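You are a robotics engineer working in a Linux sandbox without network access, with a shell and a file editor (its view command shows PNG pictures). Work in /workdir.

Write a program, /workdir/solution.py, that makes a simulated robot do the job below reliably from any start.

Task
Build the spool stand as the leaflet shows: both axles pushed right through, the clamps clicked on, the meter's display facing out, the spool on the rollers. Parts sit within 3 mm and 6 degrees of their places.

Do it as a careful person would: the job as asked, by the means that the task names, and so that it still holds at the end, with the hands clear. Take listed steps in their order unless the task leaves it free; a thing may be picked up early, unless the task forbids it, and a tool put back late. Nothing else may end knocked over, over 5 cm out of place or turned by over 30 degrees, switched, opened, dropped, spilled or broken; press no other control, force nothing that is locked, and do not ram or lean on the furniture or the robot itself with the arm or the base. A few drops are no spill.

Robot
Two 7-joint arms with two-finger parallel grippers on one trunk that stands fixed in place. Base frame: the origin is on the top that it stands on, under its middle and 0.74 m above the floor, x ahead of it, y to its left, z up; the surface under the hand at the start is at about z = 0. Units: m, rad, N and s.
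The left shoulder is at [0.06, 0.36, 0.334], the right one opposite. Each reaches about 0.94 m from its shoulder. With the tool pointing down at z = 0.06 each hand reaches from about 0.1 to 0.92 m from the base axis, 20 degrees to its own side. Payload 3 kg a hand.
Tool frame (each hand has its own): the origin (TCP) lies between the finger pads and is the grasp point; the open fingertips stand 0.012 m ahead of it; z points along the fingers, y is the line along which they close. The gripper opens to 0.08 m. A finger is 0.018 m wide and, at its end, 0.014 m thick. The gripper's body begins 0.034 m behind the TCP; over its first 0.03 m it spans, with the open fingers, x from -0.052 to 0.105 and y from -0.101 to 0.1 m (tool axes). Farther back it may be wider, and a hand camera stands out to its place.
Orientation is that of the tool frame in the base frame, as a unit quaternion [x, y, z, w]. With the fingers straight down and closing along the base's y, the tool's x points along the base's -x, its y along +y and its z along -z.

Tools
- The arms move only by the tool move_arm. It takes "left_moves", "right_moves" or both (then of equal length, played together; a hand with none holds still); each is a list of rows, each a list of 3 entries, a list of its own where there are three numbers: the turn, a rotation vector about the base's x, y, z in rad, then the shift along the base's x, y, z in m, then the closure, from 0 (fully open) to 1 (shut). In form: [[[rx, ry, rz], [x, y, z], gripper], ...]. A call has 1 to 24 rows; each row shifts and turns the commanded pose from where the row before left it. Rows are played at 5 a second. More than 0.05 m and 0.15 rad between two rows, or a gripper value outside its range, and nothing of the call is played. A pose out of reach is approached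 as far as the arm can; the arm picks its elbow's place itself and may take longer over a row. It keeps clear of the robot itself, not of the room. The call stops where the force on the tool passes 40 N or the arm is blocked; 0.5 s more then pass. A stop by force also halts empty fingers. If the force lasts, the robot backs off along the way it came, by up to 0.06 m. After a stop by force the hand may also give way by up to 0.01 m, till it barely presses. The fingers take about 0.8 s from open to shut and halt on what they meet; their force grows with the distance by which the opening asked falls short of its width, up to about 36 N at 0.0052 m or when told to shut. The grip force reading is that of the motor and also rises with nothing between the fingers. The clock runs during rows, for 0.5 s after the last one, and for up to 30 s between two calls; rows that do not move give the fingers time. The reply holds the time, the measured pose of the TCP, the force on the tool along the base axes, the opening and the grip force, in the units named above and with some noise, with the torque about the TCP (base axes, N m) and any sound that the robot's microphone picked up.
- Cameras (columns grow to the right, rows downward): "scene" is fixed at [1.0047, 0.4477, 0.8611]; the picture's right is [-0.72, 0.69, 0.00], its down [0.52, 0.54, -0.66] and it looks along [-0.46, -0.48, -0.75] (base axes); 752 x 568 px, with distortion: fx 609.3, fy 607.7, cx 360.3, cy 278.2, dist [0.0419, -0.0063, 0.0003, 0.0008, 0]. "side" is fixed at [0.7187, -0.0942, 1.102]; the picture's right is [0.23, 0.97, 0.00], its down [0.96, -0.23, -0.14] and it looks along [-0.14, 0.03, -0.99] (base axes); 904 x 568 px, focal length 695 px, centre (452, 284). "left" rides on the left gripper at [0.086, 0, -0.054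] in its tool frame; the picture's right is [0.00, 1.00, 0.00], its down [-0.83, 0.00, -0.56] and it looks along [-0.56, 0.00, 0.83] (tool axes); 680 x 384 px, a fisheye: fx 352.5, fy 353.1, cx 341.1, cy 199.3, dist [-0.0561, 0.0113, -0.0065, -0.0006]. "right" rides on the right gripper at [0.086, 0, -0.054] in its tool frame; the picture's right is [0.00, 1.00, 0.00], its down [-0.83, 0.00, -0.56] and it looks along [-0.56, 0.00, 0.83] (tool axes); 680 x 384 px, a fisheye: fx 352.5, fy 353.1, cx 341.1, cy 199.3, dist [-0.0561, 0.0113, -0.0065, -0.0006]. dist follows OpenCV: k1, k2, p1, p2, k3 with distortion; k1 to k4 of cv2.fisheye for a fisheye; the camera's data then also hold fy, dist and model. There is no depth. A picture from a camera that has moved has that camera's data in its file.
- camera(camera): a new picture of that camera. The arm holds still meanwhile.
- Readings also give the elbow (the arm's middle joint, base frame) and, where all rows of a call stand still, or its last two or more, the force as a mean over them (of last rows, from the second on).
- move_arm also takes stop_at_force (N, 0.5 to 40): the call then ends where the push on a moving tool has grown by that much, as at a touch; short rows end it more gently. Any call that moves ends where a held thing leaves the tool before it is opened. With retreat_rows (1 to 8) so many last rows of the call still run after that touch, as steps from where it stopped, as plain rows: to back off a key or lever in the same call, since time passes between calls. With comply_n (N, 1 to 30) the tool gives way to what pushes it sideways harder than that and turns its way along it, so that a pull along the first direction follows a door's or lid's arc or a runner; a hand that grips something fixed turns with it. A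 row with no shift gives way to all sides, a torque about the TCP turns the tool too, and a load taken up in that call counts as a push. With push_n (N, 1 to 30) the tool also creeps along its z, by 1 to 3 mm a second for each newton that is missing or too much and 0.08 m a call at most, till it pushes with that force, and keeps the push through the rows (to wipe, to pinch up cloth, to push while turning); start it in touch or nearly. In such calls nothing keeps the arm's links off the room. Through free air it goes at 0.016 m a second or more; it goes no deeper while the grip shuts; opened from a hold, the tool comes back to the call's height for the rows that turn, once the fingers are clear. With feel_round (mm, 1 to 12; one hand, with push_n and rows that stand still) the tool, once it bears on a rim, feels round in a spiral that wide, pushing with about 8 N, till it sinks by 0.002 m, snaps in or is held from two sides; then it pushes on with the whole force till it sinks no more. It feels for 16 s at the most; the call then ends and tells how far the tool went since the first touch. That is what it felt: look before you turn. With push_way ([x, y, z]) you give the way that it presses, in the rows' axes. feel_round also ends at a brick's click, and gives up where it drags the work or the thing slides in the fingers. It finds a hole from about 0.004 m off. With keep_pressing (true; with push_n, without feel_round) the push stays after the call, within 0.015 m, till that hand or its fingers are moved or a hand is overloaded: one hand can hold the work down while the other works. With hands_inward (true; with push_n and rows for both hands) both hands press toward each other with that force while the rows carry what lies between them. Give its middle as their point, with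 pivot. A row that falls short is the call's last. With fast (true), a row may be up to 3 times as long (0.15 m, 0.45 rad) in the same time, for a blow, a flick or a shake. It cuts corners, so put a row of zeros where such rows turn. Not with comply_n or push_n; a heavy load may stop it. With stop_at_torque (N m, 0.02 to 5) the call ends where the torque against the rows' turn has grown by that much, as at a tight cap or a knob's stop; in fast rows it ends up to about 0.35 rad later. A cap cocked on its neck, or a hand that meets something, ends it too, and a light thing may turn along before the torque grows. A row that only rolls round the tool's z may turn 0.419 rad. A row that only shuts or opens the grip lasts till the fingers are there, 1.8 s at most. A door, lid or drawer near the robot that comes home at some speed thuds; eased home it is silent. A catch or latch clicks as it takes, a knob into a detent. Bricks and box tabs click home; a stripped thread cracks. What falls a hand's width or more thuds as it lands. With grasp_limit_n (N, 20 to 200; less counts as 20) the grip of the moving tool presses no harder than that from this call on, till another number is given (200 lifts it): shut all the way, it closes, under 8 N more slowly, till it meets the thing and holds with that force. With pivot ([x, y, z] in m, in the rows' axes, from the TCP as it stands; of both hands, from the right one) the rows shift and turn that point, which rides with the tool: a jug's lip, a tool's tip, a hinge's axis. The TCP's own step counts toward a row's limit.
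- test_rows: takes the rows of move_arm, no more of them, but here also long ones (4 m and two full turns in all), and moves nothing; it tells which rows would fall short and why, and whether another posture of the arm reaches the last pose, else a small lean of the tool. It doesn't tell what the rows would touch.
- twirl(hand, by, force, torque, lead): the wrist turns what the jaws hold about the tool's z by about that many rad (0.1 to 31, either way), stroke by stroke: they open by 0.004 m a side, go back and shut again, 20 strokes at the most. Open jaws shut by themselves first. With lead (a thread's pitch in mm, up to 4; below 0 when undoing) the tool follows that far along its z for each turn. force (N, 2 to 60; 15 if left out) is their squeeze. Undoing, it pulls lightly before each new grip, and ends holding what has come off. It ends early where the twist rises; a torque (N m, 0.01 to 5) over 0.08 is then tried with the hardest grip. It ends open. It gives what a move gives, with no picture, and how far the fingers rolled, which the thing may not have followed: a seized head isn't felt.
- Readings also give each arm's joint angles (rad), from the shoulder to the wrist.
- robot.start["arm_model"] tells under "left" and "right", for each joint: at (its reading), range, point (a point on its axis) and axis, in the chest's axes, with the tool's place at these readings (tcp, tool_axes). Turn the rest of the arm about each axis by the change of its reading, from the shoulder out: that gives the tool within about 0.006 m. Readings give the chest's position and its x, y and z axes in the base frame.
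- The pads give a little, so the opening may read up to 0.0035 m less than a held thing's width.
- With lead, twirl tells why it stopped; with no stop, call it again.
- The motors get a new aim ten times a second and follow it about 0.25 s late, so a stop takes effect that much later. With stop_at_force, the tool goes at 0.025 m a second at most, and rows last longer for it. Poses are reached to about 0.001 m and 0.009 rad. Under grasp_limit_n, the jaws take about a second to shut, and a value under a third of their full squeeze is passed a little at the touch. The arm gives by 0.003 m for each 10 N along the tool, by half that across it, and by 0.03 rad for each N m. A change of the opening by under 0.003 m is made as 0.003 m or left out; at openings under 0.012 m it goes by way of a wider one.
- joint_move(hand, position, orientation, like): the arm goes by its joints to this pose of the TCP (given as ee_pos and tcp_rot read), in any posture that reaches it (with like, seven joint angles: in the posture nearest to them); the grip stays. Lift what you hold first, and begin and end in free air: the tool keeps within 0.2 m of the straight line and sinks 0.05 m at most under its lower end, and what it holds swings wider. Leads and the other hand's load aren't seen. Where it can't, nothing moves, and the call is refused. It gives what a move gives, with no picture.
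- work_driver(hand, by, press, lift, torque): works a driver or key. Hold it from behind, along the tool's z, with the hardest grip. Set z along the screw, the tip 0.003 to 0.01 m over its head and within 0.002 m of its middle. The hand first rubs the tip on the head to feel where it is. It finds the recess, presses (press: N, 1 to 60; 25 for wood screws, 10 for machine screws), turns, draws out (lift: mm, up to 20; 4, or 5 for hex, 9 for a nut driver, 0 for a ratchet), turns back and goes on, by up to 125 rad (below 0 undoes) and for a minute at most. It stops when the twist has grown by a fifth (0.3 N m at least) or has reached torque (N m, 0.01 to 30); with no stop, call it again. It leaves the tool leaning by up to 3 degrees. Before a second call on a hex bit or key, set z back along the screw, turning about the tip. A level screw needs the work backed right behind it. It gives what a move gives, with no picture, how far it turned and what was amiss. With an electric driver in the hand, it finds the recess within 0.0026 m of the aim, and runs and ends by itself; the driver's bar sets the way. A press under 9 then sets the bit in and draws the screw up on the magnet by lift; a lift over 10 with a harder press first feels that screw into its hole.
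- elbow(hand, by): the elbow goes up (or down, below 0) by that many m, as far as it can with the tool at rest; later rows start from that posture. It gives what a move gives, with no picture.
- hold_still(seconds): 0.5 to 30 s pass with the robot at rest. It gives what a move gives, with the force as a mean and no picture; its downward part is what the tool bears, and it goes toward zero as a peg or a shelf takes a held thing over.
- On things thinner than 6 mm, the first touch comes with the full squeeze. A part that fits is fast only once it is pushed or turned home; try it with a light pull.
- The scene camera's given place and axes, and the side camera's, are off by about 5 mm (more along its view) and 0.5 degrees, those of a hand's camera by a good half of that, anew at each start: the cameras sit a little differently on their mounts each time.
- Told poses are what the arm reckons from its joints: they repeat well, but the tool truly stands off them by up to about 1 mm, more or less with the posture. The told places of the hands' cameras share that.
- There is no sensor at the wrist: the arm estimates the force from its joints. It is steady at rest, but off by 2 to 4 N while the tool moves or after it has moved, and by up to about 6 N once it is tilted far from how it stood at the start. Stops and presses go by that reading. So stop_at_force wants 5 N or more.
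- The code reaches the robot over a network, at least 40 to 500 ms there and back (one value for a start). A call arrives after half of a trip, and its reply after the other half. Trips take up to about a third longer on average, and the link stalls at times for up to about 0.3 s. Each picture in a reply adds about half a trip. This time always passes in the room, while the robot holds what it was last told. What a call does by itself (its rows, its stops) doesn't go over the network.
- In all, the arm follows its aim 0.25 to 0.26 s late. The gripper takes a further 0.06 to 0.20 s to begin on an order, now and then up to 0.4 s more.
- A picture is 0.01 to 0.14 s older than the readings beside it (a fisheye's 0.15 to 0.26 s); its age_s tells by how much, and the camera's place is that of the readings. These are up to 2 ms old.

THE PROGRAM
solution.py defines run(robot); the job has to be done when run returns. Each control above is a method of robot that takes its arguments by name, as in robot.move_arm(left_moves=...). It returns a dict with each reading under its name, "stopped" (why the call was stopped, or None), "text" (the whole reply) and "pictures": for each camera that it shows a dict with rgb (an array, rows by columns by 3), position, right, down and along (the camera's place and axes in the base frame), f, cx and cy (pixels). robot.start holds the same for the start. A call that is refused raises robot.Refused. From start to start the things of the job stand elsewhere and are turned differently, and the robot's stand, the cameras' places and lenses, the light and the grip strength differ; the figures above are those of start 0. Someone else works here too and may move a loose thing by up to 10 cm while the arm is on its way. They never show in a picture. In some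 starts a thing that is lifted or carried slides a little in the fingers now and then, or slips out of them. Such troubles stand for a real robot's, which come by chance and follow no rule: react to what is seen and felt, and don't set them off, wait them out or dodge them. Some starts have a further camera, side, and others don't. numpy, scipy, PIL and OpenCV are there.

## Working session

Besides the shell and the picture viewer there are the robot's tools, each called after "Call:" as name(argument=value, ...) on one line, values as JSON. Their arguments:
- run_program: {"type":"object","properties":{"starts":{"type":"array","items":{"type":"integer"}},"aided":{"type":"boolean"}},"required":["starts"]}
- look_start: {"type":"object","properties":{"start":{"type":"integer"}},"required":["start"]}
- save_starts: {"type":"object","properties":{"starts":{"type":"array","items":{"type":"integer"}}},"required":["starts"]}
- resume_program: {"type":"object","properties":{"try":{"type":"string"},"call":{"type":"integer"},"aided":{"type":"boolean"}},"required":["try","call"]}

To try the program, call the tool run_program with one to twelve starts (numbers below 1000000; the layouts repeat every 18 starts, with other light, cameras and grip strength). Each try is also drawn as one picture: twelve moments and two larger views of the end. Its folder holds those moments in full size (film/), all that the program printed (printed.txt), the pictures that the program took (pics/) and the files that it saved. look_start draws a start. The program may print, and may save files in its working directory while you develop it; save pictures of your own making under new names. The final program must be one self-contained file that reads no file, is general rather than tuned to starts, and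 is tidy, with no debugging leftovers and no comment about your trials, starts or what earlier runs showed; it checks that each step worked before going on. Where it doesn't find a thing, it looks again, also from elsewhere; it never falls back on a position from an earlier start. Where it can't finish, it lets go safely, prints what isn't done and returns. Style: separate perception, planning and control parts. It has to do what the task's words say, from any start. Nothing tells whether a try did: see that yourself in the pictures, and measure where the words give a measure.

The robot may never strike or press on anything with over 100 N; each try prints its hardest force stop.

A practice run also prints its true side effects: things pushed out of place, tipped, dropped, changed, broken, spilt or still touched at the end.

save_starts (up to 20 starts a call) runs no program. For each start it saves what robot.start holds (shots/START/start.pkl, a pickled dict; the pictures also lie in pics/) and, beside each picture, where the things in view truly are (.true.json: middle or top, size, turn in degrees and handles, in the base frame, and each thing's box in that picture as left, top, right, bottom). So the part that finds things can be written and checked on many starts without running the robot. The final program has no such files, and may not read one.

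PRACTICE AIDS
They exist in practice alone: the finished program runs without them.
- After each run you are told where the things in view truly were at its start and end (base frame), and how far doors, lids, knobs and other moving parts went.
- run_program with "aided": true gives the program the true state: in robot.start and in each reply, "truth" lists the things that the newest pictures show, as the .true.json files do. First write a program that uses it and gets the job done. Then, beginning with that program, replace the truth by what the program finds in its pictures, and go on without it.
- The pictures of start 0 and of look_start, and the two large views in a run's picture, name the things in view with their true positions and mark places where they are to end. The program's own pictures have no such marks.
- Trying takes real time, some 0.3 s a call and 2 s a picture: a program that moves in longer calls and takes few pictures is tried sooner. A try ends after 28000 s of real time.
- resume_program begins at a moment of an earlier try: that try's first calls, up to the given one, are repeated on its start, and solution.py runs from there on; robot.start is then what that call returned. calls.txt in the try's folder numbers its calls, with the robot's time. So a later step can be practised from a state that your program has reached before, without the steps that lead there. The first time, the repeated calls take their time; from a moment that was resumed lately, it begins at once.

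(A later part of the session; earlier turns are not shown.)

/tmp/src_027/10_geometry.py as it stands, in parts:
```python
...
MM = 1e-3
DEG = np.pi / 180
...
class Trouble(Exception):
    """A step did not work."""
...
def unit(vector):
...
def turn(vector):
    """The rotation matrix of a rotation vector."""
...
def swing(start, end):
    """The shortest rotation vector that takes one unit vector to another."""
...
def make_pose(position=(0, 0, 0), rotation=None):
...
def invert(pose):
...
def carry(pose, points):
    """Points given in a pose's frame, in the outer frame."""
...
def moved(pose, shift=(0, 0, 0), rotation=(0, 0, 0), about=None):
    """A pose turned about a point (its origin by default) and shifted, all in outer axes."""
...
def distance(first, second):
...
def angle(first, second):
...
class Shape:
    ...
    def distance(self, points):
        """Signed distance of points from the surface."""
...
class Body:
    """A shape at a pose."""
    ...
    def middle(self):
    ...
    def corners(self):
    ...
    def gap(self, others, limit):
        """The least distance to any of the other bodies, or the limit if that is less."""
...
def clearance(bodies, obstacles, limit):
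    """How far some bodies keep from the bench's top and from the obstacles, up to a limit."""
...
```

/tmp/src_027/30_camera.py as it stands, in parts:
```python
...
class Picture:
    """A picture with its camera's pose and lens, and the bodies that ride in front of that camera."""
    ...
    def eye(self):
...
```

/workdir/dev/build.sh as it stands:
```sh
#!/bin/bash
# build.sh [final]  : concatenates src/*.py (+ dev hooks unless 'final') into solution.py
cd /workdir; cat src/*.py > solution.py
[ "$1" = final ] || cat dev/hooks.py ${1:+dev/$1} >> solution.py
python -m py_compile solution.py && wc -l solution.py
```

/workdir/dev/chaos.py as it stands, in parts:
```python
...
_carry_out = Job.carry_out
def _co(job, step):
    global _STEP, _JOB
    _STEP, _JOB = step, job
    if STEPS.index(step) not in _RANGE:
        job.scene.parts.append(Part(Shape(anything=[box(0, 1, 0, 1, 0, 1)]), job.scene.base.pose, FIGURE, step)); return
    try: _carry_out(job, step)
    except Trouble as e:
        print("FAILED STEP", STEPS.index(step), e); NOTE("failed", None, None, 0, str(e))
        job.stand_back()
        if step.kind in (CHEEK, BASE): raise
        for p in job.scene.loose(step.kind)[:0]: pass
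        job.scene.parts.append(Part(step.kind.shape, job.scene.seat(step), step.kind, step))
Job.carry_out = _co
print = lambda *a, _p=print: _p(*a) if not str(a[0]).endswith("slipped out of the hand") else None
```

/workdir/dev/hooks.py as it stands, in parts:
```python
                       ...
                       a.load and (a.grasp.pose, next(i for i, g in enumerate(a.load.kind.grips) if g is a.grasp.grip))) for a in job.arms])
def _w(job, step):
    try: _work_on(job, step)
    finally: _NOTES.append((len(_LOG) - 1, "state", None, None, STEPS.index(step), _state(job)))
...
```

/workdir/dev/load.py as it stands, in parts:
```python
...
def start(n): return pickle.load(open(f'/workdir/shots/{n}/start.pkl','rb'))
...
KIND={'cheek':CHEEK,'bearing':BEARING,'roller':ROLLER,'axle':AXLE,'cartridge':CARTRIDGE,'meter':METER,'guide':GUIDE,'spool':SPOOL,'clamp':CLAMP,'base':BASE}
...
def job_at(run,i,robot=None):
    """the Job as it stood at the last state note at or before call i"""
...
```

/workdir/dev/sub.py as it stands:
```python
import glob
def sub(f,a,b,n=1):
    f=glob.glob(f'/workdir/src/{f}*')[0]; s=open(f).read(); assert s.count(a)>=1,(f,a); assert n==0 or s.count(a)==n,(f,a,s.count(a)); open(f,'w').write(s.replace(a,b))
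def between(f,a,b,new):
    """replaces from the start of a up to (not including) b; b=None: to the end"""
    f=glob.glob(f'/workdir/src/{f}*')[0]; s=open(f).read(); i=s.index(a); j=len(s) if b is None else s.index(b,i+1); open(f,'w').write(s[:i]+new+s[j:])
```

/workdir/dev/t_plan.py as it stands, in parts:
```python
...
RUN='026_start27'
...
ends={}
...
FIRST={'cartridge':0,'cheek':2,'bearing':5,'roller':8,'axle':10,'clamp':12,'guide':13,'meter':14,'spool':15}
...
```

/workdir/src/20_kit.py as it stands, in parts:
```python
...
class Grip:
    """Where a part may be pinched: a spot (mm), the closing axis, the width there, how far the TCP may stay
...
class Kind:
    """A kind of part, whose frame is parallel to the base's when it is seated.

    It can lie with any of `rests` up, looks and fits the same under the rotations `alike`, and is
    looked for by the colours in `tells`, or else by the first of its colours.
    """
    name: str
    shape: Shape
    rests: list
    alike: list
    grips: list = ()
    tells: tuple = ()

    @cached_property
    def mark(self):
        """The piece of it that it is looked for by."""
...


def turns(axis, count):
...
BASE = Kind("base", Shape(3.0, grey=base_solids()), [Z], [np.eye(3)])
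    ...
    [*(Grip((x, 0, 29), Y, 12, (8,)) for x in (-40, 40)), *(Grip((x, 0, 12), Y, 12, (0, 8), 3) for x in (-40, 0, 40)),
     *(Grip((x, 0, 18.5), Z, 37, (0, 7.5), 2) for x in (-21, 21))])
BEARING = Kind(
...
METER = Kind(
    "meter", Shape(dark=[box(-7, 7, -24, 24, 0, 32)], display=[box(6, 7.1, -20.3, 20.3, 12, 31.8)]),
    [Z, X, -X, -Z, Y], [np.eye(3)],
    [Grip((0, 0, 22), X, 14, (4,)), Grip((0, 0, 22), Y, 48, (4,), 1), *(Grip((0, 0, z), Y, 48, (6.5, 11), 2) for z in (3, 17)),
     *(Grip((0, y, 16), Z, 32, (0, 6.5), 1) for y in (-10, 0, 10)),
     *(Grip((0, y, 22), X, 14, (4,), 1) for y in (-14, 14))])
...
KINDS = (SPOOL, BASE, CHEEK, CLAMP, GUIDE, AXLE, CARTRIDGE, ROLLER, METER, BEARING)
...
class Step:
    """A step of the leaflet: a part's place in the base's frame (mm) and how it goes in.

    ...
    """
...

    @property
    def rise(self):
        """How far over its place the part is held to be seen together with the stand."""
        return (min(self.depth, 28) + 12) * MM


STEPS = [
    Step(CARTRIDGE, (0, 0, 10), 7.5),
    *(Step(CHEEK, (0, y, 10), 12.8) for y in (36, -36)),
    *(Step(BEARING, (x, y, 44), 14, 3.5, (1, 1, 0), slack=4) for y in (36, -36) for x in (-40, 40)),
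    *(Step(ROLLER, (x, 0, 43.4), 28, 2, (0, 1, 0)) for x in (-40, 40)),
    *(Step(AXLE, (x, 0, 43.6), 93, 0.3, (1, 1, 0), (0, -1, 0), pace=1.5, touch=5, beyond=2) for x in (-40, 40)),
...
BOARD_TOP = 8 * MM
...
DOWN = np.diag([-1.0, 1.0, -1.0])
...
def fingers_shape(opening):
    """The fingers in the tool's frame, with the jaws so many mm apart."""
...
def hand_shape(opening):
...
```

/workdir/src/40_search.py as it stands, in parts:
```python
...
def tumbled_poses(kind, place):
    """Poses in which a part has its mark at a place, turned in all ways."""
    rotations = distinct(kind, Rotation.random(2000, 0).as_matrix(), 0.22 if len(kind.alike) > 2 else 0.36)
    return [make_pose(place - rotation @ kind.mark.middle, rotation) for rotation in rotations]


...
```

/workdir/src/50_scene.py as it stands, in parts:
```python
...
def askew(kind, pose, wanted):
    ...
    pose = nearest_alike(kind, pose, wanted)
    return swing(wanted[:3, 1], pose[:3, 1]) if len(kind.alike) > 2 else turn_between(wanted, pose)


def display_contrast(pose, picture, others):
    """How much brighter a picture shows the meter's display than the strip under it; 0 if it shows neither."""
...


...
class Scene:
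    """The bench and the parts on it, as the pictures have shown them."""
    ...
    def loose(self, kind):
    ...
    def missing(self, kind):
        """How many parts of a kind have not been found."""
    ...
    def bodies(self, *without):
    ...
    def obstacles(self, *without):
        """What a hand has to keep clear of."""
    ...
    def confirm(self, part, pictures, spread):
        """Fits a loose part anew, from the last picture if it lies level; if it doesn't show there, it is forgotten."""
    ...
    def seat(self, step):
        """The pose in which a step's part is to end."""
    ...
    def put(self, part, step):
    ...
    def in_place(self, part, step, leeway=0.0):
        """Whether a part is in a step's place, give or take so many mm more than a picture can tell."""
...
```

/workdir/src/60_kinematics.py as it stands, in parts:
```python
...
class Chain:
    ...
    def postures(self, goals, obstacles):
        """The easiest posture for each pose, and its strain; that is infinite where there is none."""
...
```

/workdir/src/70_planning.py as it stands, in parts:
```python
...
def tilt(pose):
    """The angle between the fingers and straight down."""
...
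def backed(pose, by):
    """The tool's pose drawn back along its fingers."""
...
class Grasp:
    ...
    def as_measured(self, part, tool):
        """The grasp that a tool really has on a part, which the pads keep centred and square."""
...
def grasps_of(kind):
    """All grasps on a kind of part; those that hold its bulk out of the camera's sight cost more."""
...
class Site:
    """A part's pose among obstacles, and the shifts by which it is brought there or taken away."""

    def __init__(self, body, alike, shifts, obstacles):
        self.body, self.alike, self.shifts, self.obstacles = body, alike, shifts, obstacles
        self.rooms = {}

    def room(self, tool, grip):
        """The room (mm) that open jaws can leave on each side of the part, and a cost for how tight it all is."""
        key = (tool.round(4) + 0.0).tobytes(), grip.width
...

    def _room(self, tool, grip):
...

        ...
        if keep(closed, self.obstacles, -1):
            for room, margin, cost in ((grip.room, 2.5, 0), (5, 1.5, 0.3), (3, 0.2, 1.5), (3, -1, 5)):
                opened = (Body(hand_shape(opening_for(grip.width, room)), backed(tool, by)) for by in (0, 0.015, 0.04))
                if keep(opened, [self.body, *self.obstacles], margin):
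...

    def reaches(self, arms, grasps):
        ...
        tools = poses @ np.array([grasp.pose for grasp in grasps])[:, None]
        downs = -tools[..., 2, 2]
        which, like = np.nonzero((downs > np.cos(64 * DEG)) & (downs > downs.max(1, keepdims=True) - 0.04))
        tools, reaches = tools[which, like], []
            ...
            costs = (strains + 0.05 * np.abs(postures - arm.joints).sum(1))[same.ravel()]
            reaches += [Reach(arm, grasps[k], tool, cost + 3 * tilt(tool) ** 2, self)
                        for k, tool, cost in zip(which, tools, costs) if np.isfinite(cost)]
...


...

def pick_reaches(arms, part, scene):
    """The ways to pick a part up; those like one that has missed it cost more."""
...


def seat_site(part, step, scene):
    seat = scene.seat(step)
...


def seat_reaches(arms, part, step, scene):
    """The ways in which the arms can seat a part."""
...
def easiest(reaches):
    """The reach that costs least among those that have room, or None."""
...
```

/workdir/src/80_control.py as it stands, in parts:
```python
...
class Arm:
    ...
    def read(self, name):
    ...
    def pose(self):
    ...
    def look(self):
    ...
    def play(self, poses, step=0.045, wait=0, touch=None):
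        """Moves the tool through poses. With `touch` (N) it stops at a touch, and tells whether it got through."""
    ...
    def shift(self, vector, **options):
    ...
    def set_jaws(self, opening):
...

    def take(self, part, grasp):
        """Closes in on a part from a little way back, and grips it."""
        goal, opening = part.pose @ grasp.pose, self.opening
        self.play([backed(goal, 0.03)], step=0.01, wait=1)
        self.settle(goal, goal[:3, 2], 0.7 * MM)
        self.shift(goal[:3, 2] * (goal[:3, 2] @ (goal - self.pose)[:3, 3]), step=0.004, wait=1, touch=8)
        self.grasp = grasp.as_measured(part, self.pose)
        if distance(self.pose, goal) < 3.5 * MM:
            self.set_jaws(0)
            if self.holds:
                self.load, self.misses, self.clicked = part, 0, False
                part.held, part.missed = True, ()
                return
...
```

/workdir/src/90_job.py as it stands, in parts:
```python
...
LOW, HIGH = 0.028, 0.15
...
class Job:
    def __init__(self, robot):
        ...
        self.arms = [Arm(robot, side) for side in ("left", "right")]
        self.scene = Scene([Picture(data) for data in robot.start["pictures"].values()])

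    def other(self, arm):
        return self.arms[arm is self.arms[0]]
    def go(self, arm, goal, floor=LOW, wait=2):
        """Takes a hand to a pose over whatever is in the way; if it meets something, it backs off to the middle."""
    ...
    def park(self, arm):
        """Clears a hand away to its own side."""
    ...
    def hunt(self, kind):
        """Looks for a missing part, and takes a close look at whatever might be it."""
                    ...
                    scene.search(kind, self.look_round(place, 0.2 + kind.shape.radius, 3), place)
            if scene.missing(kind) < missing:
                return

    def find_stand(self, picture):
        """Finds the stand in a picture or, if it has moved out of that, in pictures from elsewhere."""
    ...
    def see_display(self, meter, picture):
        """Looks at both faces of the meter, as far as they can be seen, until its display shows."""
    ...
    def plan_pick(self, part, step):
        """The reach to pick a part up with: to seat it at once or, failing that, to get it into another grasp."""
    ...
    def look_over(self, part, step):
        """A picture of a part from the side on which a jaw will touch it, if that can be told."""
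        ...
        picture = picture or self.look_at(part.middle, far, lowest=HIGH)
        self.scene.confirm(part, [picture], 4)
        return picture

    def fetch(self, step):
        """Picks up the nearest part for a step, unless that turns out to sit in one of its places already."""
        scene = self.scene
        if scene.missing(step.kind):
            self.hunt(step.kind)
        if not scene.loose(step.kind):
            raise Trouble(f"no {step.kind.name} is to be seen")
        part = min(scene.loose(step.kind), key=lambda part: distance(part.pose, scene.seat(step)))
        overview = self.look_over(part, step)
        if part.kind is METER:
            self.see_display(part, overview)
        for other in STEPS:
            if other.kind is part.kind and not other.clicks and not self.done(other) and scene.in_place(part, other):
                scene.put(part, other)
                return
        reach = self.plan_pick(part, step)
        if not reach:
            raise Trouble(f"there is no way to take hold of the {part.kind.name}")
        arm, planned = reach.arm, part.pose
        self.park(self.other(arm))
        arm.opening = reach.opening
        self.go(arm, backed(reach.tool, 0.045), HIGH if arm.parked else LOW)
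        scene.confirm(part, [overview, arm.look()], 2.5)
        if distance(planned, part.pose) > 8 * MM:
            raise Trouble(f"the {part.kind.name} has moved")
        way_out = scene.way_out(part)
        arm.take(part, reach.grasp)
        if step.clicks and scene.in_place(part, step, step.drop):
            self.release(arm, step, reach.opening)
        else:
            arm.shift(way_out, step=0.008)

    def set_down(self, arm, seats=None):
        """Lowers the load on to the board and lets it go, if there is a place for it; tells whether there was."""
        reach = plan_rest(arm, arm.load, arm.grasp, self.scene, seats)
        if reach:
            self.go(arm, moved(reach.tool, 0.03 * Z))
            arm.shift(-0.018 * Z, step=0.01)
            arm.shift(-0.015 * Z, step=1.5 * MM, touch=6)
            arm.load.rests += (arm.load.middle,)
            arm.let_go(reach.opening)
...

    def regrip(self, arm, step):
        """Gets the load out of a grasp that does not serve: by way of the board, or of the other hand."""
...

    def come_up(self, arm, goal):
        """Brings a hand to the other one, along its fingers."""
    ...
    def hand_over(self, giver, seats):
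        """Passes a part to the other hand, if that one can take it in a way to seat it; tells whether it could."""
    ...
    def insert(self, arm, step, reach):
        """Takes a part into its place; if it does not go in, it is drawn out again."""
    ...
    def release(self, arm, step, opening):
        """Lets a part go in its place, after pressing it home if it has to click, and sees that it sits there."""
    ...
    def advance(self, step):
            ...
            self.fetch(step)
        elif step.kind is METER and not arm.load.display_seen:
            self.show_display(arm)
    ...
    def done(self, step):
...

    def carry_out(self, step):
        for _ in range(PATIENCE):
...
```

Call:
run_program(starts=[37,38,39], aided=true)

```text
start 37: the program ran to its end; ended at 816 s after 342 calls; force stops 0; side effects: none; picture: runs/028_start37/film.png
truly, at the start (base frame, m): side cheek middle [0.55, -0.405, 0.027], turned 90.0 degrees; side cheek middle [0.55, -0.343, 0.027], turned 90.0 degrees; red bearing middle [0.589, -0.265, 0.019], turned 0.0 degrees; red bearing middle [0.589, -0.205, 0.019], turned 0.0 degrees; red bearing middle [0.519, -0.265, 0.019], turned 0.0 degrees; red bearing middle [0.519, -0.205, 0.019], turned 0.0 degrees; flanged roller middle [0.429, -0.235, 0.026], turned 0.0 degrees; knobbed axle middle [0.594, 0.222, 0.021], turned 0.0 degrees; flanged roller middle [0.359, -0.235, 0.026], turned 0.0 degrees; knobbed axle middle [0.534, 0.222, 0.021], turned 0.0 degrees; desiccant cartridge middle [0.57, -0.135, 0.022], turned 90.0 degrees; humidity meter middle [0.638, 0.439, 0.022], turned 65.0 degrees; filament guide middle [0.42, -0.135, 0.048], turned 90.0 degrees; sample spool middle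 [0.41, 0.32, 0.08], turned -137.0 degrees; bearing clamp middle [0.395, -0.405, 0.022], turned 90.0 degrees; bearing clamp middle [0.395, -0.343, 0.022], turned 90.0 degrees
truly, at the end (base frame, m): side cheek middle [0.5, -0.046, 0.037], turned 90.0 degrees; side cheek middle [0.5, 0.026, 0.037], turned 90.0 degrees; red bearing middle [0.54, -0.046, 0.052], turned 0.0 degrees; red bearing middle [0.54, 0.026, 0.052], turned 0.0 degrees; red bearing middle [0.459, -0.046, 0.052], turned 0.0 degrees; red bearing middle [0.46, 0.026, 0.052], turned -1.0 degrees; flanged roller middle [0.429, -0.235, 0.026], turned 0.0 degrees; knobbed axle middle [0.595, 0.222, 0.021], turned 0.0 degrees; flanged roller middle [0.359, -0.235, 0.026], turned 0.0 degrees; knobbed axle middle [0.535, 0.222, 0.021], turned 0.0 degrees; desiccant cartridge middle [0.57, -0.135, 0.022], turned 90.0 degrees; humidity meter middle [0.638, 0.44, 0.022], turned 64.0 degrees; filament guide middle [0.42, -0.135, 0.048], turned 90.0 degrees; sample spool middle [0.41, 0.32, 0.08], turned -82.0 degrees; bearing clamp middle [0.395, -0.405, 0.022], turned 90.0 degrees; bearing clamp middle [0.395, -0.343, 0.022], turned 90.0 degrees
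bearing: the bearing has slid in the hand
bearing: the bearing has slid in the hand
bearing: the bearing is not where it was
calls 342 pics 78 cpu 150

start 38: the program ran to its end; ended at 10890 s after 4678 calls; force stops 0; side effects: none; picture: runs/028_start38/film.png
truly, at the start (base frame, m): side cheek middle [0.55, -0.405, 0.027], turned 90.0 degrees; side cheek middle [0.55, -0.343, 0.027], turned 90.0 degrees; red bearing middle [0.589, -0.265, 0.019], turned 0.0 degrees; red bearing middle [0.589, -0.205, 0.019], turned 0.0 degrees; red bearing middle [0.519, -0.265, 0.019], turned 0.0 degrees; red bearing middle [0.519, -0.205, 0.019], turned 0.0 degrees; flanged roller middle [0.429, -0.235, 0.026], turned 0.0 degrees; knobbed axle middle [0.594, 0.222, 0.021], turned 0.0 degrees; flanged roller middle [0.359, -0.235, 0.026], turned 0.0 degrees; knobbed axle middle [0.534, 0.222, 0.021], turned 0.0 degrees; desiccant cartridge middle [0.57, -0.135, 0.022], turned 90.0 degrees; humidity meter middle [0.602, 0.447, 0.021], turned -90.0 degrees; filament guide middle [0.42, -0.135, 0.048], turned 90.0 degrees; sample spool middle [0.41, 0.32, 0.08], turned -144.0 degrees; bearing clamp middle [0.395, -0.405, 0.022], turned 90.0 degrees; bearing clamp middle [0.395, -0.343, 0.022], turned 90.0 degrees
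truly, at the end (base frame, m): side cheek middle [0.5, -0.046, 0.037], turned 90.0 degrees; side cheek middle [0.5, 0.026, 0.037], turned 90.0 degrees; red bearing middle [0.589, -0.265, 0.019], turned 0.0 degrees; red bearing middle [0.556, -0.088, 0.012], turned 63.0 degrees; red bearing middle [0.519, -0.265, 0.019], turned 0.0 degrees; red bearing middle [0.461, 0.026, 0.052], turned 0.0 degrees; flanged roller middle [0.429, -0.235, 0.026], turned 0.0 degrees; knobbed axle middle [0.594, 0.221, 0.021], turned 0.0 degrees; flanged roller middle [0.359, -0.235, 0.026], turned 0.0 degrees; knobbed axle middle [0.534, 0.221, 0.021], turned 0.0 degrees; desiccant cartridge middle [0.57, -0.135, 0.022], turned 90.0 degrees; humidity meter middle [0.602, 0.447, 0.021], turned -90.0 degrees; filament guide middle [0.42, -0.135, 0.048], turned 90.0 degrees; sample spool middle [0.41, 0.32, 0.08], turned -128.0 degrees; bearing clamp middle [0.395, -0.405, 0.022], turned 90.0 degrees; bearing clamp middle [0.395, -0.343, 0.022], turned 90.0 degrees
bearing: there is no way to take hold of the bearing
bearing: there is no way to take hold of the bearing
bearing: there is no way to take hold of the bearing
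bearing: there is no way to take hold of the bearing
bearing: there is no way to take hold of the bearing
bearing: there is no way to take hold of the bearing
bearing: there is no way to take hold of the bearing
bearing: there is no way to take hold of the bearing
bearing: there is no way to take hold of the bearing
bearing: there is no way to take hold of the bearing
bearing: there is no way to take hold of the bearing
bearing: there is no way to take hold of the bearing
FAILED STEP 4 the bearing could not be put in
bearing: there is no way to take hold of the bearing
bearing: there is no way to take hold of the bearing
bearing: there is no way to take hold of the bearing
bearing: there is no way to take hold of the bearing
bearing: there is no way to take hold of the bearing
bearing: there is no way to take hold of the bearing
bearing: there is no way to take hold of the bearing
bearing: there is no way to take hold of the bearing
bearing: there is no way to take hold of the bearing
bearing: there is no way to take hold of the bearing
bearing: there is no way to take hold of the bearing
bearing: there is no way to take hold of the bearing
bearing: there is no way to take hold of the bearing
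bearing: there is no way to take hold of the bearing
FAILED STEP 5 the bearing could not be put in
bearing: there is no way to take hold of the bearing
bearing: there is no way to take hold of the bearing
bearing: there is no way to take hold of the bearing
bearing: there is no way to take hold of the bearing
bearing: there is no way to take hold of the bearing
bearing: the left arm fell short
bearing: there is no way to take hold of the bearing
bearing: there is no way to take hold of the bearing
bearing: there is no way to take hold of the bearing
bearing: there is no way to take hold of the bearing
bearing: there is no way to take hold of the bearing
bearing: there is no way to take hold of the bearing
bearing: the left arm fell short
bearing: there is no way to take hold of the bearing
FAILED STEP 6 the bearing could not be put in
calls 4678 pics 1554 cpu 697

start 39: the program ran to its end; ended at 10381 s after 3377 calls; force stops 0; side effects: none; picture: runs/028_start39/film.png
truly, at the start (base frame, m): side cheek middle [0.55, -0.405, 0.027], turned 90.0 degrees; side cheek middle [0.55, -0.343, 0.027], turned 90.0 degrees; red bearing middle [0.589, -0.265, 0.019], turned 0.0 degrees; red bearing middle [0.589, -0.205, 0.019], turned 0.0 degrees; red bearing middle [0.519, -0.265, 0.019], turned 0.0 degrees; red bearing middle [0.519, -0.205, 0.019], turned 0.0 degrees; flanged roller middle [0.429, -0.235, 0.026], turned 0.0 degrees; knobbed axle middle [0.595, 0.221, 0.021], turned 0.0 degrees; flanged roller middle [0.359, -0.235, 0.026], turned 0.0 degrees; knobbed axle middle [0.535, 0.221, 0.021], turned 0.0 degrees; desiccant cartridge middle [0.57, -0.135, 0.022], turned 90.0 degrees; humidity meter middle [0.613, 0.458, 0.007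], turned -136.0 degrees; filament guide middle [0.42, -0.135, 0.048], turned 90.0 degrees; sample spool middle [0.41, 0.32, 0.08], turned -134.0 degrees; bearing clamp middle [0.395, -0.405, 0.022], turned 90.0 degrees; bearing clamp middle [0.395, -0.343, 0.022], turned 90.0 degrees
truly, at the end (base frame, m): side cheek middle [0.5, -0.046, 0.037], turned 90.0 degrees; side cheek middle [0.5, 0.026, 0.037], turned -90.0 degrees; red bearing middle [0.54, 0.026, 0.052], turned 0.0 degrees; red bearing middle [0.46, 0.026, 0.052], turned 0.0 degrees; red bearing middle [0.537, -0.007, 0.029], turned 0.0 degrees; red bearing middle [0.448, 0.013, 0.04], turned 28.0 degrees; flanged roller middle [0.429, -0.235, 0.026], turned 0.0 degrees; knobbed axle middle [0.595, 0.221, 0.021], turned 0.0 degrees; flanged roller middle [0.359, -0.235, 0.026], turned 0.0 degrees; knobbed axle middle [0.535, 0.221, 0.021], turned 0.0 degrees; desiccant cartridge middle [0.57, -0.135, 0.022], turned 90.0 degrees; humidity meter middle [0.613, 0.458, 0.007], turned -136.0 degrees; filament guide middle [0.42, -0.135, 0.048], turned 90.0 degrees; sample spool middle [0.41, 0.32, 0.08], turned -103.0 degrees; bearing clamp middle [0.395, -0.405, 0.022], turned 90.0 degrees; bearing clamp middle [0.395, -0.343, 0.022], turned 90.0 degrees
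bearing: no bearing is to be seen
bearing: no bearing is to be seen
bearing: no bearing is to be seen
bearing: no bearing is to be seen
bearing: no bearing is to be seen
bearing: no bearing is to be seen
bearing: no bearing is to be seen
bearing: no bearing is to be seen
bearing: no bearing is to be seen
bearing: no bearing is to be seen
bearing: no bearing is to be seen
bearing: no bearing is to be seen
bearing: no bearing is to be seen
bearing: no bearing is to be seen
FAILED STEP 5 the bearing could not be put in
bearing: no bearing is to be seen
bearing: no bearing is to be seen
bearing: no bearing is to be seen
bearing: there is no way to take hold of the bearing
bearing: there is no way to take hold of the bearing
bearing: there is no way to take hold of the bearing
bearing: there is no way to take hold of the bearing
bearing: there is no place to look from
bearing: there is no place to look from
bearing: there is no place to look from
bearing: there is no place to look from
bearing: there is no place to look from
bearing: there is no place to look from
bearing: there is no place to look from
FAILED STEP 6 the bearing could not be put in
calls 3377 pics 1129 cpu 3175
```

```bash
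cd /workdir && export OMP_NUM_THREADS=1; for r in 37 38 39; do python dev/story.py 028_start$r | cut -c1-250; done; python dev/story.py 028_start38 4 | cut -c1-130 | head -14;  python dev/story.py 028_start39 5 | cut -c1-130 | head -10
```

```text
3 bearing 76:136 gY7 !slipped_out_of found gY7 seated
4 bearing 136:204 gY7 !slipped_out_of found gZ22 !has_slid_in_th hand gY7 seated
5 bearing 204:269 gY7 !slipped_out_of found gX22 !has_slid_in_th hand gY7 seated
6 bearing 269:341 !is_not_where_i found gY7 !slipped_out_of found gY7 seated
3 bearing 66:111 gY7 !slipped_out_of found gY7 seated
4 bearing 111:166 gY7 !slipped_out_of found !no_way_to_take !no_way_to_take !no_way_to_take !no_way_to_take !no_way_to_take !no_way_to_take !no_way_to_take !no_way_to_take !no_way_to_take !no_way_to_take !no_way_to_take !no_way_to_take failed
5 bearing 166:2535 !no_way_to_take !no_way_to_take !no_way_to_take !no_way_to_take !no_way_to_take !no_way_to_take !no_way_to_take !no_way_to_take !no_way_to_take !no_way_to_take !no_way_to_take !no_way_to_take !no_way_to_take !no_way_to_take failed
6 bearing 2535:4677 !no_way_to_take !no_way_to_take !no_way_to_take !no_way_to_take !no_way_to_take !arm_fell_short !no_way_to_take !no_way_to_take !no_way_to_take !no_way_to_take !no_way_to_take !no_way_to_take !arm_fell_short !no_way_to_take failed
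3 bearing 71:211 gY7 !slipped_out_of gY7 seated
4 bearing 211:509 gY7 !slipped_out_of gY7 seated
5 bearing 509:2772 !is_to_be_seen !is_to_be_seen !is_to_be_seen !is_to_be_seen !is_to_be_seen !is_to_be_seen !is_to_be_seen !is_to_be_seen !is_to_be_seen !is_to_be_seen !is_to_be_seen !is_to_be_seen !is_to_be_seen !is_to_be_seen failed
6 bearing 2772:3375 !is_to_be_seen !is_to_be_seen !is_to_be_seen found !no_way_to_take !no_way_to_take !no_way_to_take !no_way_to_take !no_place_to_lo !no_place_to_lo !no_place_to_lo !no_place_to_lo !no_place_to_lo !no_place_to_lo !no_place_to_lo fai
   115 confirm bearing 0.70 0.75 T[ 589 -205   19] y0 t90 e[ 0.4  0.1 -0. ]
   118 confirm bearing 0.99 0.74 T[ 589 -205   19] y0 t90 e[ 1.1 -1.1 -0. ]
   122 grip r Y7 spot(0, 0, 0) pose[  0.   0.  13. 180.   0.   1.]
   123 drop 0
   123 trouble the bearing slipped out of the hand
   141 found bearing 0.64  T[556 -88  12] y63 t0 e[ 0.7 -0.2  2. ]
   144 confirm bearing 0.95 0.61 T[556 -88  12] y63 t0 e[ 1.7 -1.8 -0.3]
   144 trouble there is no way to take hold of the bearing
   146 confirm bearing 1.00 0.98 T[556 -88  12] y63 t0 e[ 1.3 -1.4 -0.3]
   146 trouble there is no way to take hold of the bearing
   148 confirm bearing 1.00 0.96 T[556 -88  12] y63 t0 e[ 1.3 -1.4 -0.3]
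   148 trouble there is no way to take hold of the bearing
   150 confirm bearing 1.00 0.94 T[556 -88  12] y63 t0 e[ 1.3 -1.5 -0.3]
   150 trouble there is no way to take hold of the bearing
   662 trouble no bearing is to be seen
   814 trouble no bearing is to be seen
   962 trouble no bearing is to be seen
   1129 trouble no bearing is to be seen
   1295 trouble no bearing is to be seen
   1466 trouble no bearing is to be seen
   1629 trouble no bearing is to be seen
   1799 trouble no bearing is to be seen
   1976 trouble no bearing is to be seen
   2143 trouble no bearing is to be seen
```

```bash
cd /workdir && export OMP_NUM_THREADS=1 && cat dev/slips.py; python dev/slips.py $(ls runs | grep -E '^0(19|2[0-8])_') 2>&1 | cut -c1-200 | tail -50
```

```text
"""slips.py RUN.. : each carry of a run, with the slips"""
import sys; sys.path.insert(0,'/workdir/dev')
from load import *
import os
for run in sys.argv[1:]:
    run=os.path.basename(run)
    try: log,notes=runlog(run)
    except Exception as e: continue
    out=[]; grip={}; n=0
    for i,(m,k,r) in enumerate(log):
        if m!='move_arm': continue
        s='left' if 'left_moves' in k else 'right'; rows=k[s+'_moves']; shut=rows[-1][2]>0.99
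        if shut and s not in grip: grip[s]=(r['time'],np.array(r[s+'_ee_pos']),r[s+'_grip_width']*1000); n+=1
        elif not shut: grip.pop(s,None)
        if 'left the tool' in (r['stopped'] or '') and s in grip:
            t,p,w=grip.pop(s); q=np.array(r[s+'_ee_pos'])
            out.append('  %d carry#%d w%.0f after %.1fs moved %s at %s rows %d %s'%(i,n,w,r['time']-t,np.round((q-p)*1000),np.round(q*1000),len(rows),r['stopped'][11:17]))
    print(run,'carries',n,'calls',len(log)); print('\n'.join(out)) if out else None
019_start0 carries 10 calls 235
020_start0 carries 1 calls 29
020_start4 carries 9 calls 217
021_start0 carries 2 calls 207
  27 carry#1 w36 after 3.5s moved [-48.  84.  61.] at [523. -52.  95.] rows 10 row 6 
021_start4 carries 21 calls 424
  363 carry#15 w12 after 2.7s moved [-3. 80. 43.] at [418. -55. 122.] rows 10 row 5 
022_start0 carries 15 calls 341
  52 carry#2 w12 after 2.6s moved [ 0. -1. 20.] at [ 590. -344.   65.] rows 19 row 1 
  154 carry#8 w7 after 3.2s moved [-20.  68.  33.] at [ 500. -197.   65.] rows 12 row 4 
022_start3 carries 13 calls 292
  90 carry#4 w7 after 1.1s moved [ 0. -0. 20.] at [ 518. -206.   51.] rows 2 row 2 
023_start0 carries 14 calls 325
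  90 carry#4 w7 after 1.9s moved [-0.  0. 21.] at [ 518. -206.   53.] rows 3 row 3 
023_start3 carries 15 calls 393
024_start0 carries 16 calls 371
024_start3 carries 21 calls 416
  48 carry#2 w11 after 1.3s moved [-0. -0. 20.] at [ 589. -343.   65.] rows 3 row 3 
  274 carry#13 w16 after 1.2s moved [-1.  0. 20.] at [593. 272.  44.] rows 3 row 3 
  387 carry#19 w31 after 7.2s moved [ -99. -273.  181.] at [520. 191. 194.] rows 24 row 24
025_start1 carries 17 calls 459
025_start10 carries 19 calls 410
  338 carry#15 w47 after 11.8s moved [ -62. -327.  202.] at [501. 135. 216.] rows 23 row 23
  409 carry#19 w44 after 5.0s moved [  77. -331.   68.] at [501. -11. 196.] rows 18 row 17
026_start20 carries 17 calls 419
026_start23 carries 16 calls 427
026_start24 carries 26 calls 571
  241 carry#10 w23 after 2.8s moved [19. 23. 30.] at [ 377. -215.   60.] rows 24 row 4 
  467 carry#19 w48 after 4.5s moved [  20. -113.   90.] at [520. 347. 116.] rows 24 row 12
026_start27 carries 17 calls 445
026_start29 carries 16 calls 392
026_start34 carries 19 calls 455
  451 carry#18 w48 after 40.5s moved [-32.  44. -52.] at [ 561. -114.  110.] rows 24 row 12
027_start36 carries 51 calls 1325
  1154 carry#44 w48 after 40.8s moved [ -18. -160.   16.] at [ 560. -129.   65.] rows 1 row 1 
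027_start43 carries 46 calls 1038
027_start48 carries 42 calls 1632
  159 carry#9 w7 after 3.5s moved [-45. 184.  61.] at [473. -21.  93.] rows 13 row 9 
  411 carry#17 w21 after 9.0s moved [-1. -0. 31.] at [ 519. -150.   52.] rows 5 row 3 
028_start37 carries 16 calls 343
028_start38 carries 7 calls 4679
028_start39 carries 8 calls 3378
```

```bash
cd /workdir && export OMP_NUM_THREADS=1 && python - <<'E'
import sys; sys.path.insert(0,'dev')
from sub import *
sub('50','''def display_contrast(''','''def squared(kind, pose, board):
    """A pose in which a round part's free turn about its axis is set by the board's axes."""
    axis = pose[:3, 1]
    across = unit(np.cross(axis, board[:3, 1] if abs(axis[2]) > 0.7 else Z))
    return make_pose(pose[:3, 3], np.column_stack([across, axis, np.cross(across, axis)])) if kind.round else pose


def display_contrast(''')
sub('50','if len(kind.alike) > 2 else turn_between','if kind.round else turn_between')
sub('40','0.22 if len(kind.alike) > 2 else','0.22 if kind.round else')
sub('20','''    @cached_property
    def mark(self):''','''    @property
    def round(self):
        return len(self.alike) > 2

    @cached_property
    def mark(self):''')
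sub('90','''        self.scene.confirm(part, [picture], 4)
''','''        self.scene.confirm(part, [picture], 4)
        part.pose = squared(part.kind, part.pose, self.scene.board)
''')
sub('90','''            if scene.missing(kind) < missing:
                return
''','''            if scene.missing(kind) < missing:
                return
        self.vain_hunts[kind] += 1
''')
sub('90','''        self.scene = Scene([Picture(data) for data in robot.start["pictures"].values()])
''','''        self.scene = Scene([Picture(data) for data in robot.start["pictures"].values()])
        self.vain_hunts = dict.fromkeys(KINDS, 0)
''')
sub('90','''        if scene.missing(step.kind):
            self.hunt(step.kind)''','''        if scene.missing(step.kind) and self.vain_hunts[step.kind] < (1 if scene.loose(step.kind) else 3):
            self.hunt(step.kind)''')
s=open('dev/chaos.py').read()
i=s.index("    try: _carry_out(job, step)"); j=s.index("Job.carry_out = _co")
s=s[:i]+"    _carry_out(job, step)\n"+s[j:]
open('dev/chaos.py','w').write(s)
s=open('dev/hooks.py').read()
s=s.replace("""def _w(job, step):
""","""_BEGAN = {}; _SAID = set()
def print(*a, _p=print):
    if a not in _SAID: _p(*a)
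    _SAID.add(a)
def _w(job, step):
    if len(_LOG) - _BEGAN.setdefault(step, len(_LOG)) > 260: raise Exception("dev: too many calls in step %d" % STEPS.index(step))
""")
open('dev/hooks.py','w').write(s)
E
cat > dev/t_pick.py <<'E'
"""t_pick.py N [kinds] : how often a part dropped along its way can be picked up at all"""
import sys; sys.path.insert(0,'/workdir/dev')
from t_plan import *
def drops(name,N,seed=0):
    rng=np.random.default_rng(seed); k=FIRST[name]
    job,_=job_at(RUN,ends[k-1] if k else [n[0] for n in notes if n[1]=='state'][0]); step=STEPS[k]; s=job.scene; kind=KIND[name]
    for a in job.arms: a.load=None
    part=min(s.loose(kind),key=lambda p:distance(p.pose,s.seat(step))); part.held=False; a,b=part.middle,s.seat(step)[:3,3]
    for up in kind.rests[:3]:
        n=0
        while n<N:
            xy=(a+rng.random()**1.5*(b-a))[:2]+rng.normal(0,0.025,2); yaw=rng.uniform(0,6.28) if rng.random()<.5 else rng.normal(0,.3)
            R=turn(yaw*Z)@turn(swing(unit(up),Z)); bd=Body(kind.shape,make_pose(np.r_[xy,0]-R@kind.shape.middle,R))
            part.pose=squared(kind,moved(bd.pose,(BOARD_TOP-bd.corners[:,2].min())*Z),s.board)
            if part.gap(s.bodies(part),0.01)<0.3*MM: continue
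            n+=1; yield job,s,part,step,up
if __name__=='__main__':
    for name in sys.argv[2:] or FIRST:
        res={}
        for job,s,part,step,up in drops(name,int(sys.argv[1])):
            r=easiest(pick_reaches(job.arms,part,s))
            res.setdefault(tuple(up.round(1).tolist()),[]).append((r and r.tightness,(part.middle[:2]*1000).round().astype(int).tolist()))
        for up,rs in res.items(): print(name,up,'none %d tight %d of %d'%(sum(r[0] is None for r in rs),sum((r[0] or 0)>=5 for r in rs),len(rs)),[r[1] for r in rs if r[0] is None][:5],flush=True)
E
(timeout 570 python dev/t_pick.py 25 bearing cheek roller axle > /tmp/p1.txt 2>&1 &  timeout 570 python dev/t_pick.py 25 cartridge clamp guide meter spool > /tmp/p2.txt 2>&1; wait); cat /tmp/p1.txt /tmp/p2.txt
```

```text
bearing (0.0, 0.0, 1.0) none 1 tight 0 of 25 [[448, -111]]
bearing (0.0, 1.0, 0.0) none 7 tight 0 of 25 [[461, -128], [453, -128], [448, -108], [421, -166], [462, -126]]
cheek (0.0, 0.0, 1.0) none 0 tight 0 of 25 []
cheek (0.0, 1.0, 0.0) none 6 tight 11 of 25 [[539, -303], [517, -96], [511, -298], [531, -376], [516, -300]]
cheek (-0.0, -0.0, -1.0) none 0 tight 0 of 25 []
roller (0.0, 0.0, 1.0) none 8 tight 2 of 25 [[493, -126], [457, -109], [397, -211], [441, -130], [360, -176]]
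roller (0.0, 1.0, 0.0) none 4 tight 0 of 25 [[439, -105], [436, -103], [448, -85], [433, -105]]
axle (0.0, 0.0, 1.0) none 0 tight 0 of 25 []
axle (0.0, 0.1, 1.0) none 2 tight 0 of 25 [[557, 187], [577, 248]]
cartridge (0.0, 0.0, 1.0) none 0 tight 0 of 25 []
cartridge (1.0, 0.0, 0.0) none 0 tight 2 of 25 []
cartridge (0.0, 1.0, 0.0) none 0 tight 0 of 25 []
clamp (0.0, 0.0, 1.0) none 0 tight 2 of 25 []
clamp (0.0, 1.0, 0.0) none 3 tight 5 of 25 [[510, -127], [486, -97], [506, -98]]
clamp (-0.0, -0.0, -1.0) none 1 tight 1 of 25 [[448, -111]]
guide (0.0, 0.0, 1.0) none 0 tight 0 of 25 []
guide (1.0, 0.0, 0.0) none 6 tight 4 of 25 [[478, -138], [364, 0], [466, -84], [420, -92], [464, -95]]
guide (0.0, 1.0, 0.1) none 4 tight 2 of 25 [[372, -33], [383, -31], [344, -85], [434, -98]]
meter (0.0, 0.0, 1.0) none 0 tight 0 of 25 []
meter (1.0, 0.0, 0.0) none 0 tight 0 of 25 []
meter (-1.0, -0.0, -0.0) none 0 tight 1 of 25 []
spool (0.0, 0.0, 1.0) none 0 tight 0 of 25 []
spool (0.0, 1.0, 0.0) none 1 tight 0 of 25 [[376, 180]]
```

```bash
cd /workdir && export OMP_NUM_THREADS=1 && cat > /tmp/a.py <<'E'
import sys; sys.path.insert(0,'/workdir/dev')
from t_pick import *
def twisted(job,s,part):
    keep=part.pose
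    for a in (20,-20,40,-40):
        part.pose=moved(keep,rotation=a*DEG*Z,about=part.middle)
        ok=part.gap(s.bodies(part),0.01)>-1*MM and easiest(pick_reaches(job.arms,part,s)); part.pose=keep
        if ok: return abs(a)
    return 0
def removed(job,s,part):
    for o in sorted([p for p in s.parts if not p.step and p is not part and p.kind is not BASE],key=lambda p:np.linalg.norm(p.middle-part.middle))[:2]:
        s.parts.remove(o); ok=easiest(pick_reaches(job.arms,part,s)); s.parts.append(o)
        if ok: return o.kind.name[:3]
    return '-'
def raked(job,s,part):
    obs=s.obstacles(part); keep=part.pose; rots=[y@turn(l*DEG*Y)@DOWN for y in turns(Z,12) for l in (0,-20,20,40)]; hand=hand_shape(0)
    for far in (0.03,0.06,0.1):
      for r in turns(Z,12):
        d=s.board[:3,:3]@r[0]
        if any(Body(part.shape,moved(keep,d*k+2*MM*Z)).gap(s.bodies(part),0.01)<0 for k in np.arange(0.005,far+1e-4,0.005)): continue
        w=part.wire; m=part.middle; side=np.cross(Z,d); w=w[np.abs((w-m)@side)<0.014]; start=m+d*(((w-m)@d).min()-0.018); start[2]=0
        good=[]
        for R in rots:
            tip=carry(make_pose(rotation=R),np.vstack(fingers_shape(0).corners)); low=tip[tip[:,2]<tip[:,2].min()+1e-4].mean(0)
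            tool=make_pose(start-low+(BOARD_TOP+2*MM)*Z,R)
            if clearance([Body(hand,tool)],[part],1*MM)>=1*MM and all(clearance([Body(hand,moved(tool,d*k))],obs,1*MM)>=1*MM for k in np.linspace(0,far+0.004,4)): good.append(tool)
        if not good or not any(np.isfinite(a.chain.postures(np.array(good),obs)[1]).any() for a in job.arms): continue
        part.pose=moved(keep,d*far); ok=easiest(pick_reaches(job.arms,part,s)); part.pose=keep
        if ok: return int(far*1000)
    return 0
for name in sys.argv[1:]:
    for job,s,part,step,up in drops(name,25):
        if not easiest(pick_reaches(job.arms,part,s)):
            print(name[:3],up.round().astype(int),(part.middle[:2]*1000).round().astype(int),twisted(job,s,part),removed(job,s,part),raked(job,s,part),end=' | ',flush=True)
E
(timeout 570 python /tmp/a.py bearing cheek axle clamp > /tmp/p1.txt 2>&1 &  timeout 570 python /tmp/a.py roller guide spool > /tmp/p2.txt 2>&1; wait); cat /tmp/p1.txt; echo; cat /tmp/p2.txt
```

```text
bea [0 0 1] [ 448 -111] 0 gui 0 | bea [0 1 0] [ 461 -128] 0 gui 0 | bea [0 1 0] [ 453 -128] 0 gui 0 | bea [0 1 0] [ 448 -108] 0 gui 0 | bea [0 1 0] [ 421 -166] 0 gui 0 | bea [0 1 0] [ 462 -126] 0 gui 0 | bea [0 1 0] [ 462 -120] 0 gui 0 | bea [0 1 0] [485 -94] 0 gui 0 | che [0 1 0] [ 539 -303] 0 - 60 | che [0 1 0] [517 -96] 0 - 0 | che [0 1 0] [ 511 -298] 20 - 0 | che [0 1 0] [ 531 -376] 0 - 0 | che [0 1 0] [ 516 -300] 0 - 60 | che [0 1 0] [ 506 -102] 20 gui 0 | axl [0 0 1] [557 187] 20 - 30 | axl [0 0 1] [577 248] 20 spo 30 | cla [0 1 0] [ 510 -127] 20 - 30 | cla [0 1 0] [486 -97] 0 - 0 | cla [0 1 0] [506 -98] 0 gui 0 | cla [ 0  0 -1] [ 448 -111] 20 gui 0 | 
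rol [0 0 1] [ 493 -126] 20 gui 30 | rol [0 0 1] [ 457 -109] 40 gui 0 | rol [0 0 1] [ 397 -211] 20 - 0 | rol [0 0 1] [ 441 -130] 0 gui 0 | rol [0 0 1] [ 360 -176] 20 gui 30 | rol [0 0 1] [461 -93] 0 gui 0 | rol [0 0 1] [ 457 -109] 0 gui 0 | rol [0 0 1] [ 464 -121] 40 gui 30 | rol [0 1 0] [ 439 -105] 0 gui 0 | rol [0 1 0] [ 436 -103] 0 gui 0 | rol [0 1 0] [448 -85] 0 gui 0 | rol [0 1 0] [ 433 -105] 0 gui 0 | gui [1 0 0] [ 478 -138] 20 - 30 | gui [1 0 0] [364   0] 40 - 60 | gui [1 0 0] [466 -84] 0 - 60 | gui [1 0 0] [420 -92] 20 - 30 | gui [1 0 0] [464 -95] 0 - 60 | gui [1 0 0] [431 -83] 0 - 30 | gui [0 1 0] [372 -33] 40 - 30 | gui [0 1 0] [383 -31] 0 - 30 | gui [0 1 0] [344 -85] 40 - 30 | gui [0 1 0] [434 -98] 20 - 30 | spo [0 1 0] [376 180] 20 - 60 | 
```

```bash
cd /workdir && export OMP_NUM_THREADS=1 && python - <<'E'
import sys; sys.path.insert(0,'dev')
from sub import *
sub('20','''*(Grip((x, 0, 18.5), Z, 37, (0, 7.5), 2) for x in (-21, 21))])''','''*(Grip((x, 0, 18.5), Z, 37, (0, 8, 11), 2) for x in (-54, -21, 21, 54)), Grip((0, 0, 11.5), Z, 23, (8, 11), 2, 5)])''')
sub('70','''    """A part's pose among obstacles, and the shifts by which it is brought there or taken away."""

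    def __init__(self, body, alike, shifts, obstacles):
        self.body, self.alike, self.shifts, self.obstacles = body, alike, shifts, obstacles
''','''    """A part's pose among obstacles, and the shifts by which it is brought there or taken away.

    With a `twist`, the hand comes so far askew about the vertical, and its jaws turn the part as they shut.
    """

    def __init__(self, body, alike, shifts, obstacles, twist=0.0):
        self.body, self.alike, self.shifts, self.obstacles, self.twist = body, alike, shifts, obstacles, twist
''')
sub('70','''            for room, margin, cost in ((grip.room, 2.5, 0), (5, 1.5, 0.3), (3, 0.2, 1.5), (3, -1, 5)):
''','''            slant = ((grip.width + 18 * abs(np.sin(self.twist))) / np.cos(self.twist) - grip.width) / 2
            for room, margin, cost in ((grip.room, 2.5, 0), (5, 1.5, 0.3), (3, 0.2, 1.5), (3, -1, 5)):
                room += slant
''')
sub('70','''        downs = -tools[..., 2, 2]
''','''        tools[..., :3, :3] = turn(self.twist * Z) @ tools[..., :3, :3]
        downs = -tools[..., 2, 2]
''')
sub('70','cost + 3 * tilt(tool) ** 2, self)','cost + 3 * tilt(tool) ** 2 + 4 * abs(self.twist), self)')
between('70','def pick_reaches','def seat_site','''def pick_reaches(arms, part, scene, *ignored):
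    """The ways to pick a part up, askew if there is no room otherwise; those like one that has missed it cost more."""
    reaches, obstacles = [], scene.obstacles(part, *ignored)
    for twist in np.array([0, -25, 25, -50, 50]) * DEG:
        reaches += Site(part, [np.eye(3)], [scene.way_out(part)], obstacles, twist).reaches(arms, grasps_of(part.kind))
        if twist >= 0 and len(part.missed) < 2 and (best := easiest(reaches)) and best.tightness < 5:
            break
    for reach, missed in itertools.product(reaches, part.missed):
        reach.cost += 2 * np.exp(-distance(reach.tool, missed) / 0.012 - angle(reach.tool, missed) / 3)
    return reaches


def in_the_way(arms, part, scene):
    """A loose part that keeps the hands from picking up another one, or None."""
    others = [other for other in scene.parts if not other.step and other not in (part, scene.base)]
    others = sorted(others, key=lambda other: np.linalg.norm(other.middle - part.middle))[:3]
    return next((other for other in others if easiest(pick_reaches(arms, part, scene, other))), None)


''')
between('90','    def fetch(self','    def set_down','''    def fetch(self, step):
        """Picks up the nearest part for a step, or else whatever lies in the way of that."""
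        scene = self.scene
        if scene.missing(step.kind) and self.vain_hunts[step.kind] < (1 if scene.loose(step.kind) else 3):
            self.hunt(step.kind)
        if not scene.loose(step.kind):
            raise Trouble(f"no {step.kind.name} is to be seen")
        part = min(scene.loose(step.kind), key=lambda part: distance(part.pose, scene.seat(step)))
        if not self.pick_up(part, step):
            other = in_the_way(self.arms, part, scene)
            if not (other and self.pick_up(other, self.open_steps(other.kind)[0])):
                raise Trouble(f"there is no way to take hold of the {part.kind.name}")

    def pick_up(self, part, step):
        """Picks a part up, unless it turns out to sit in one of its places; tells whether there was a way."""
        scene, overview = self.scene, self.look_over(part, step)
        if part.kind is METER:
            self.see_display(part, overview)
        for other in self.open_steps(part.kind):
            if not other.clicks and scene.in_place(part, other):
                scene.put(part, other)
                return True
        reach = self.plan_pick(part, step)
        if not reach:
            return False
        arm, planned = reach.arm, part.pose
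        self.park(self.other(arm))
        arm.opening = reach.opening
        self.go(arm, backed(reach.tool, 0.045), HIGH if arm.parked else LOW)
        scene.confirm(part, [overview, arm.look()], 2.5)
        if distance(planned, part.pose) > 8 * MM:
            raise Trouble(f"the {part.kind.name} has moved")
        way_out = scene.way_out(part)
        arm.take(part, reach.grasp, reach.site.twist)
        if step.clicks and scene.in_place(part, step, step.drop):
            self.release(arm, step, reach.opening)
        else:
            arm.shift(way_out, step=0.008)
        return True

''')
sub('90','''    def carry_out(self, step):''','''    def open_steps(self, kind):
        return [step for step in STEPS if step.kind is kind and not self.done(step)]

    def carry_out(self, step):''')
sub('90','''        elif step.kind is METER and not''','''        elif arm.load.kind is not step.kind:
            self.regrip(arm, None)
        elif step.kind is METER and not''')
between('90','    def regrip(self','    def come_up','''    def lay_aside(self, arm):
        if not self.set_down(arm):
            raise Trouble("there is no place to put it down")

    def regrip(self, arm, step):
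        """Gets the load out of a grasp that does not serve: by way of the board, or of the other hand."""
        seats = seat_reaches(self.arms, arm.load, step, self.scene)
        if not (len(arm.load.rests) < 3 and self.set_down(arm, seats) or self.hand_over(arm, seats)):
            self.lay_aside(arm)

''')
sub('90','self.regrip(arm, None)','self.lay_aside(arm)')
between('80','    def take(self','        self.play([backed(goal, 0.03)]','''    def take(self, part, grasp, twist=0.0):
        """Closes in on a part from a little way back, and grips it, which turns it by the twist."""
        goal, opening = moved(part.pose @ grasp.pose, rotation=twist * Z), self.opening
''')
sub('80','''        self.grasp = grasp.as_measured(part, self.pose)
        if distance(self.pose, goal) < 3.5 * MM:
            self.set_jaws(0)
''','''        if distance(self.pose, goal) < 3.5 * MM:
            part.pose = goal @ invert(grasp.pose)
            self.grasp = grasp.as_measured(part, self.pose)
            self.set_jaws(0)
''')
E
(timeout 570 python dev/t_pick.py 25 cheek roller axle > /tmp/p1.txt 2>&1 &  timeout 570 python dev/t_pick.py 25 clamp guide spool > /tmp/p2.txt 2>&1; wait); cat /tmp/p1.txt /tmp/p2.txt | grep -v 'none 0 tight 0'
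```

```text
cheek (0.0, 1.0, 0.0) none 1 tight 1 of 25 [[517, -96]]
roller (0.0, 0.0, 1.0) none 3 tight 1 of 25 [[457, -109], [461, -93], [457, -109]]
roller (0.0, 1.0, 0.0) none 4 tight 0 of 25 [[439, -105], [436, -103], [448, -85], [433, -105]]
clamp (0.0, 1.0, 0.0) none 1 tight 5 of 25 [[486, -97]]
guide (1.0, 0.0, 0.0) none 1 tight 6 of 25 [[466, -84]]
guide (0.0, 1.0, 0.1) none 1 tight 0 of 25 [[383, -31]]
spool (0.0, 1.0, 0.0) none 1 tight 0 of 25 [[376, 180]]
```

```bash
cd /workdir && dev/build.sh
```

```text
2165 solution.py
```

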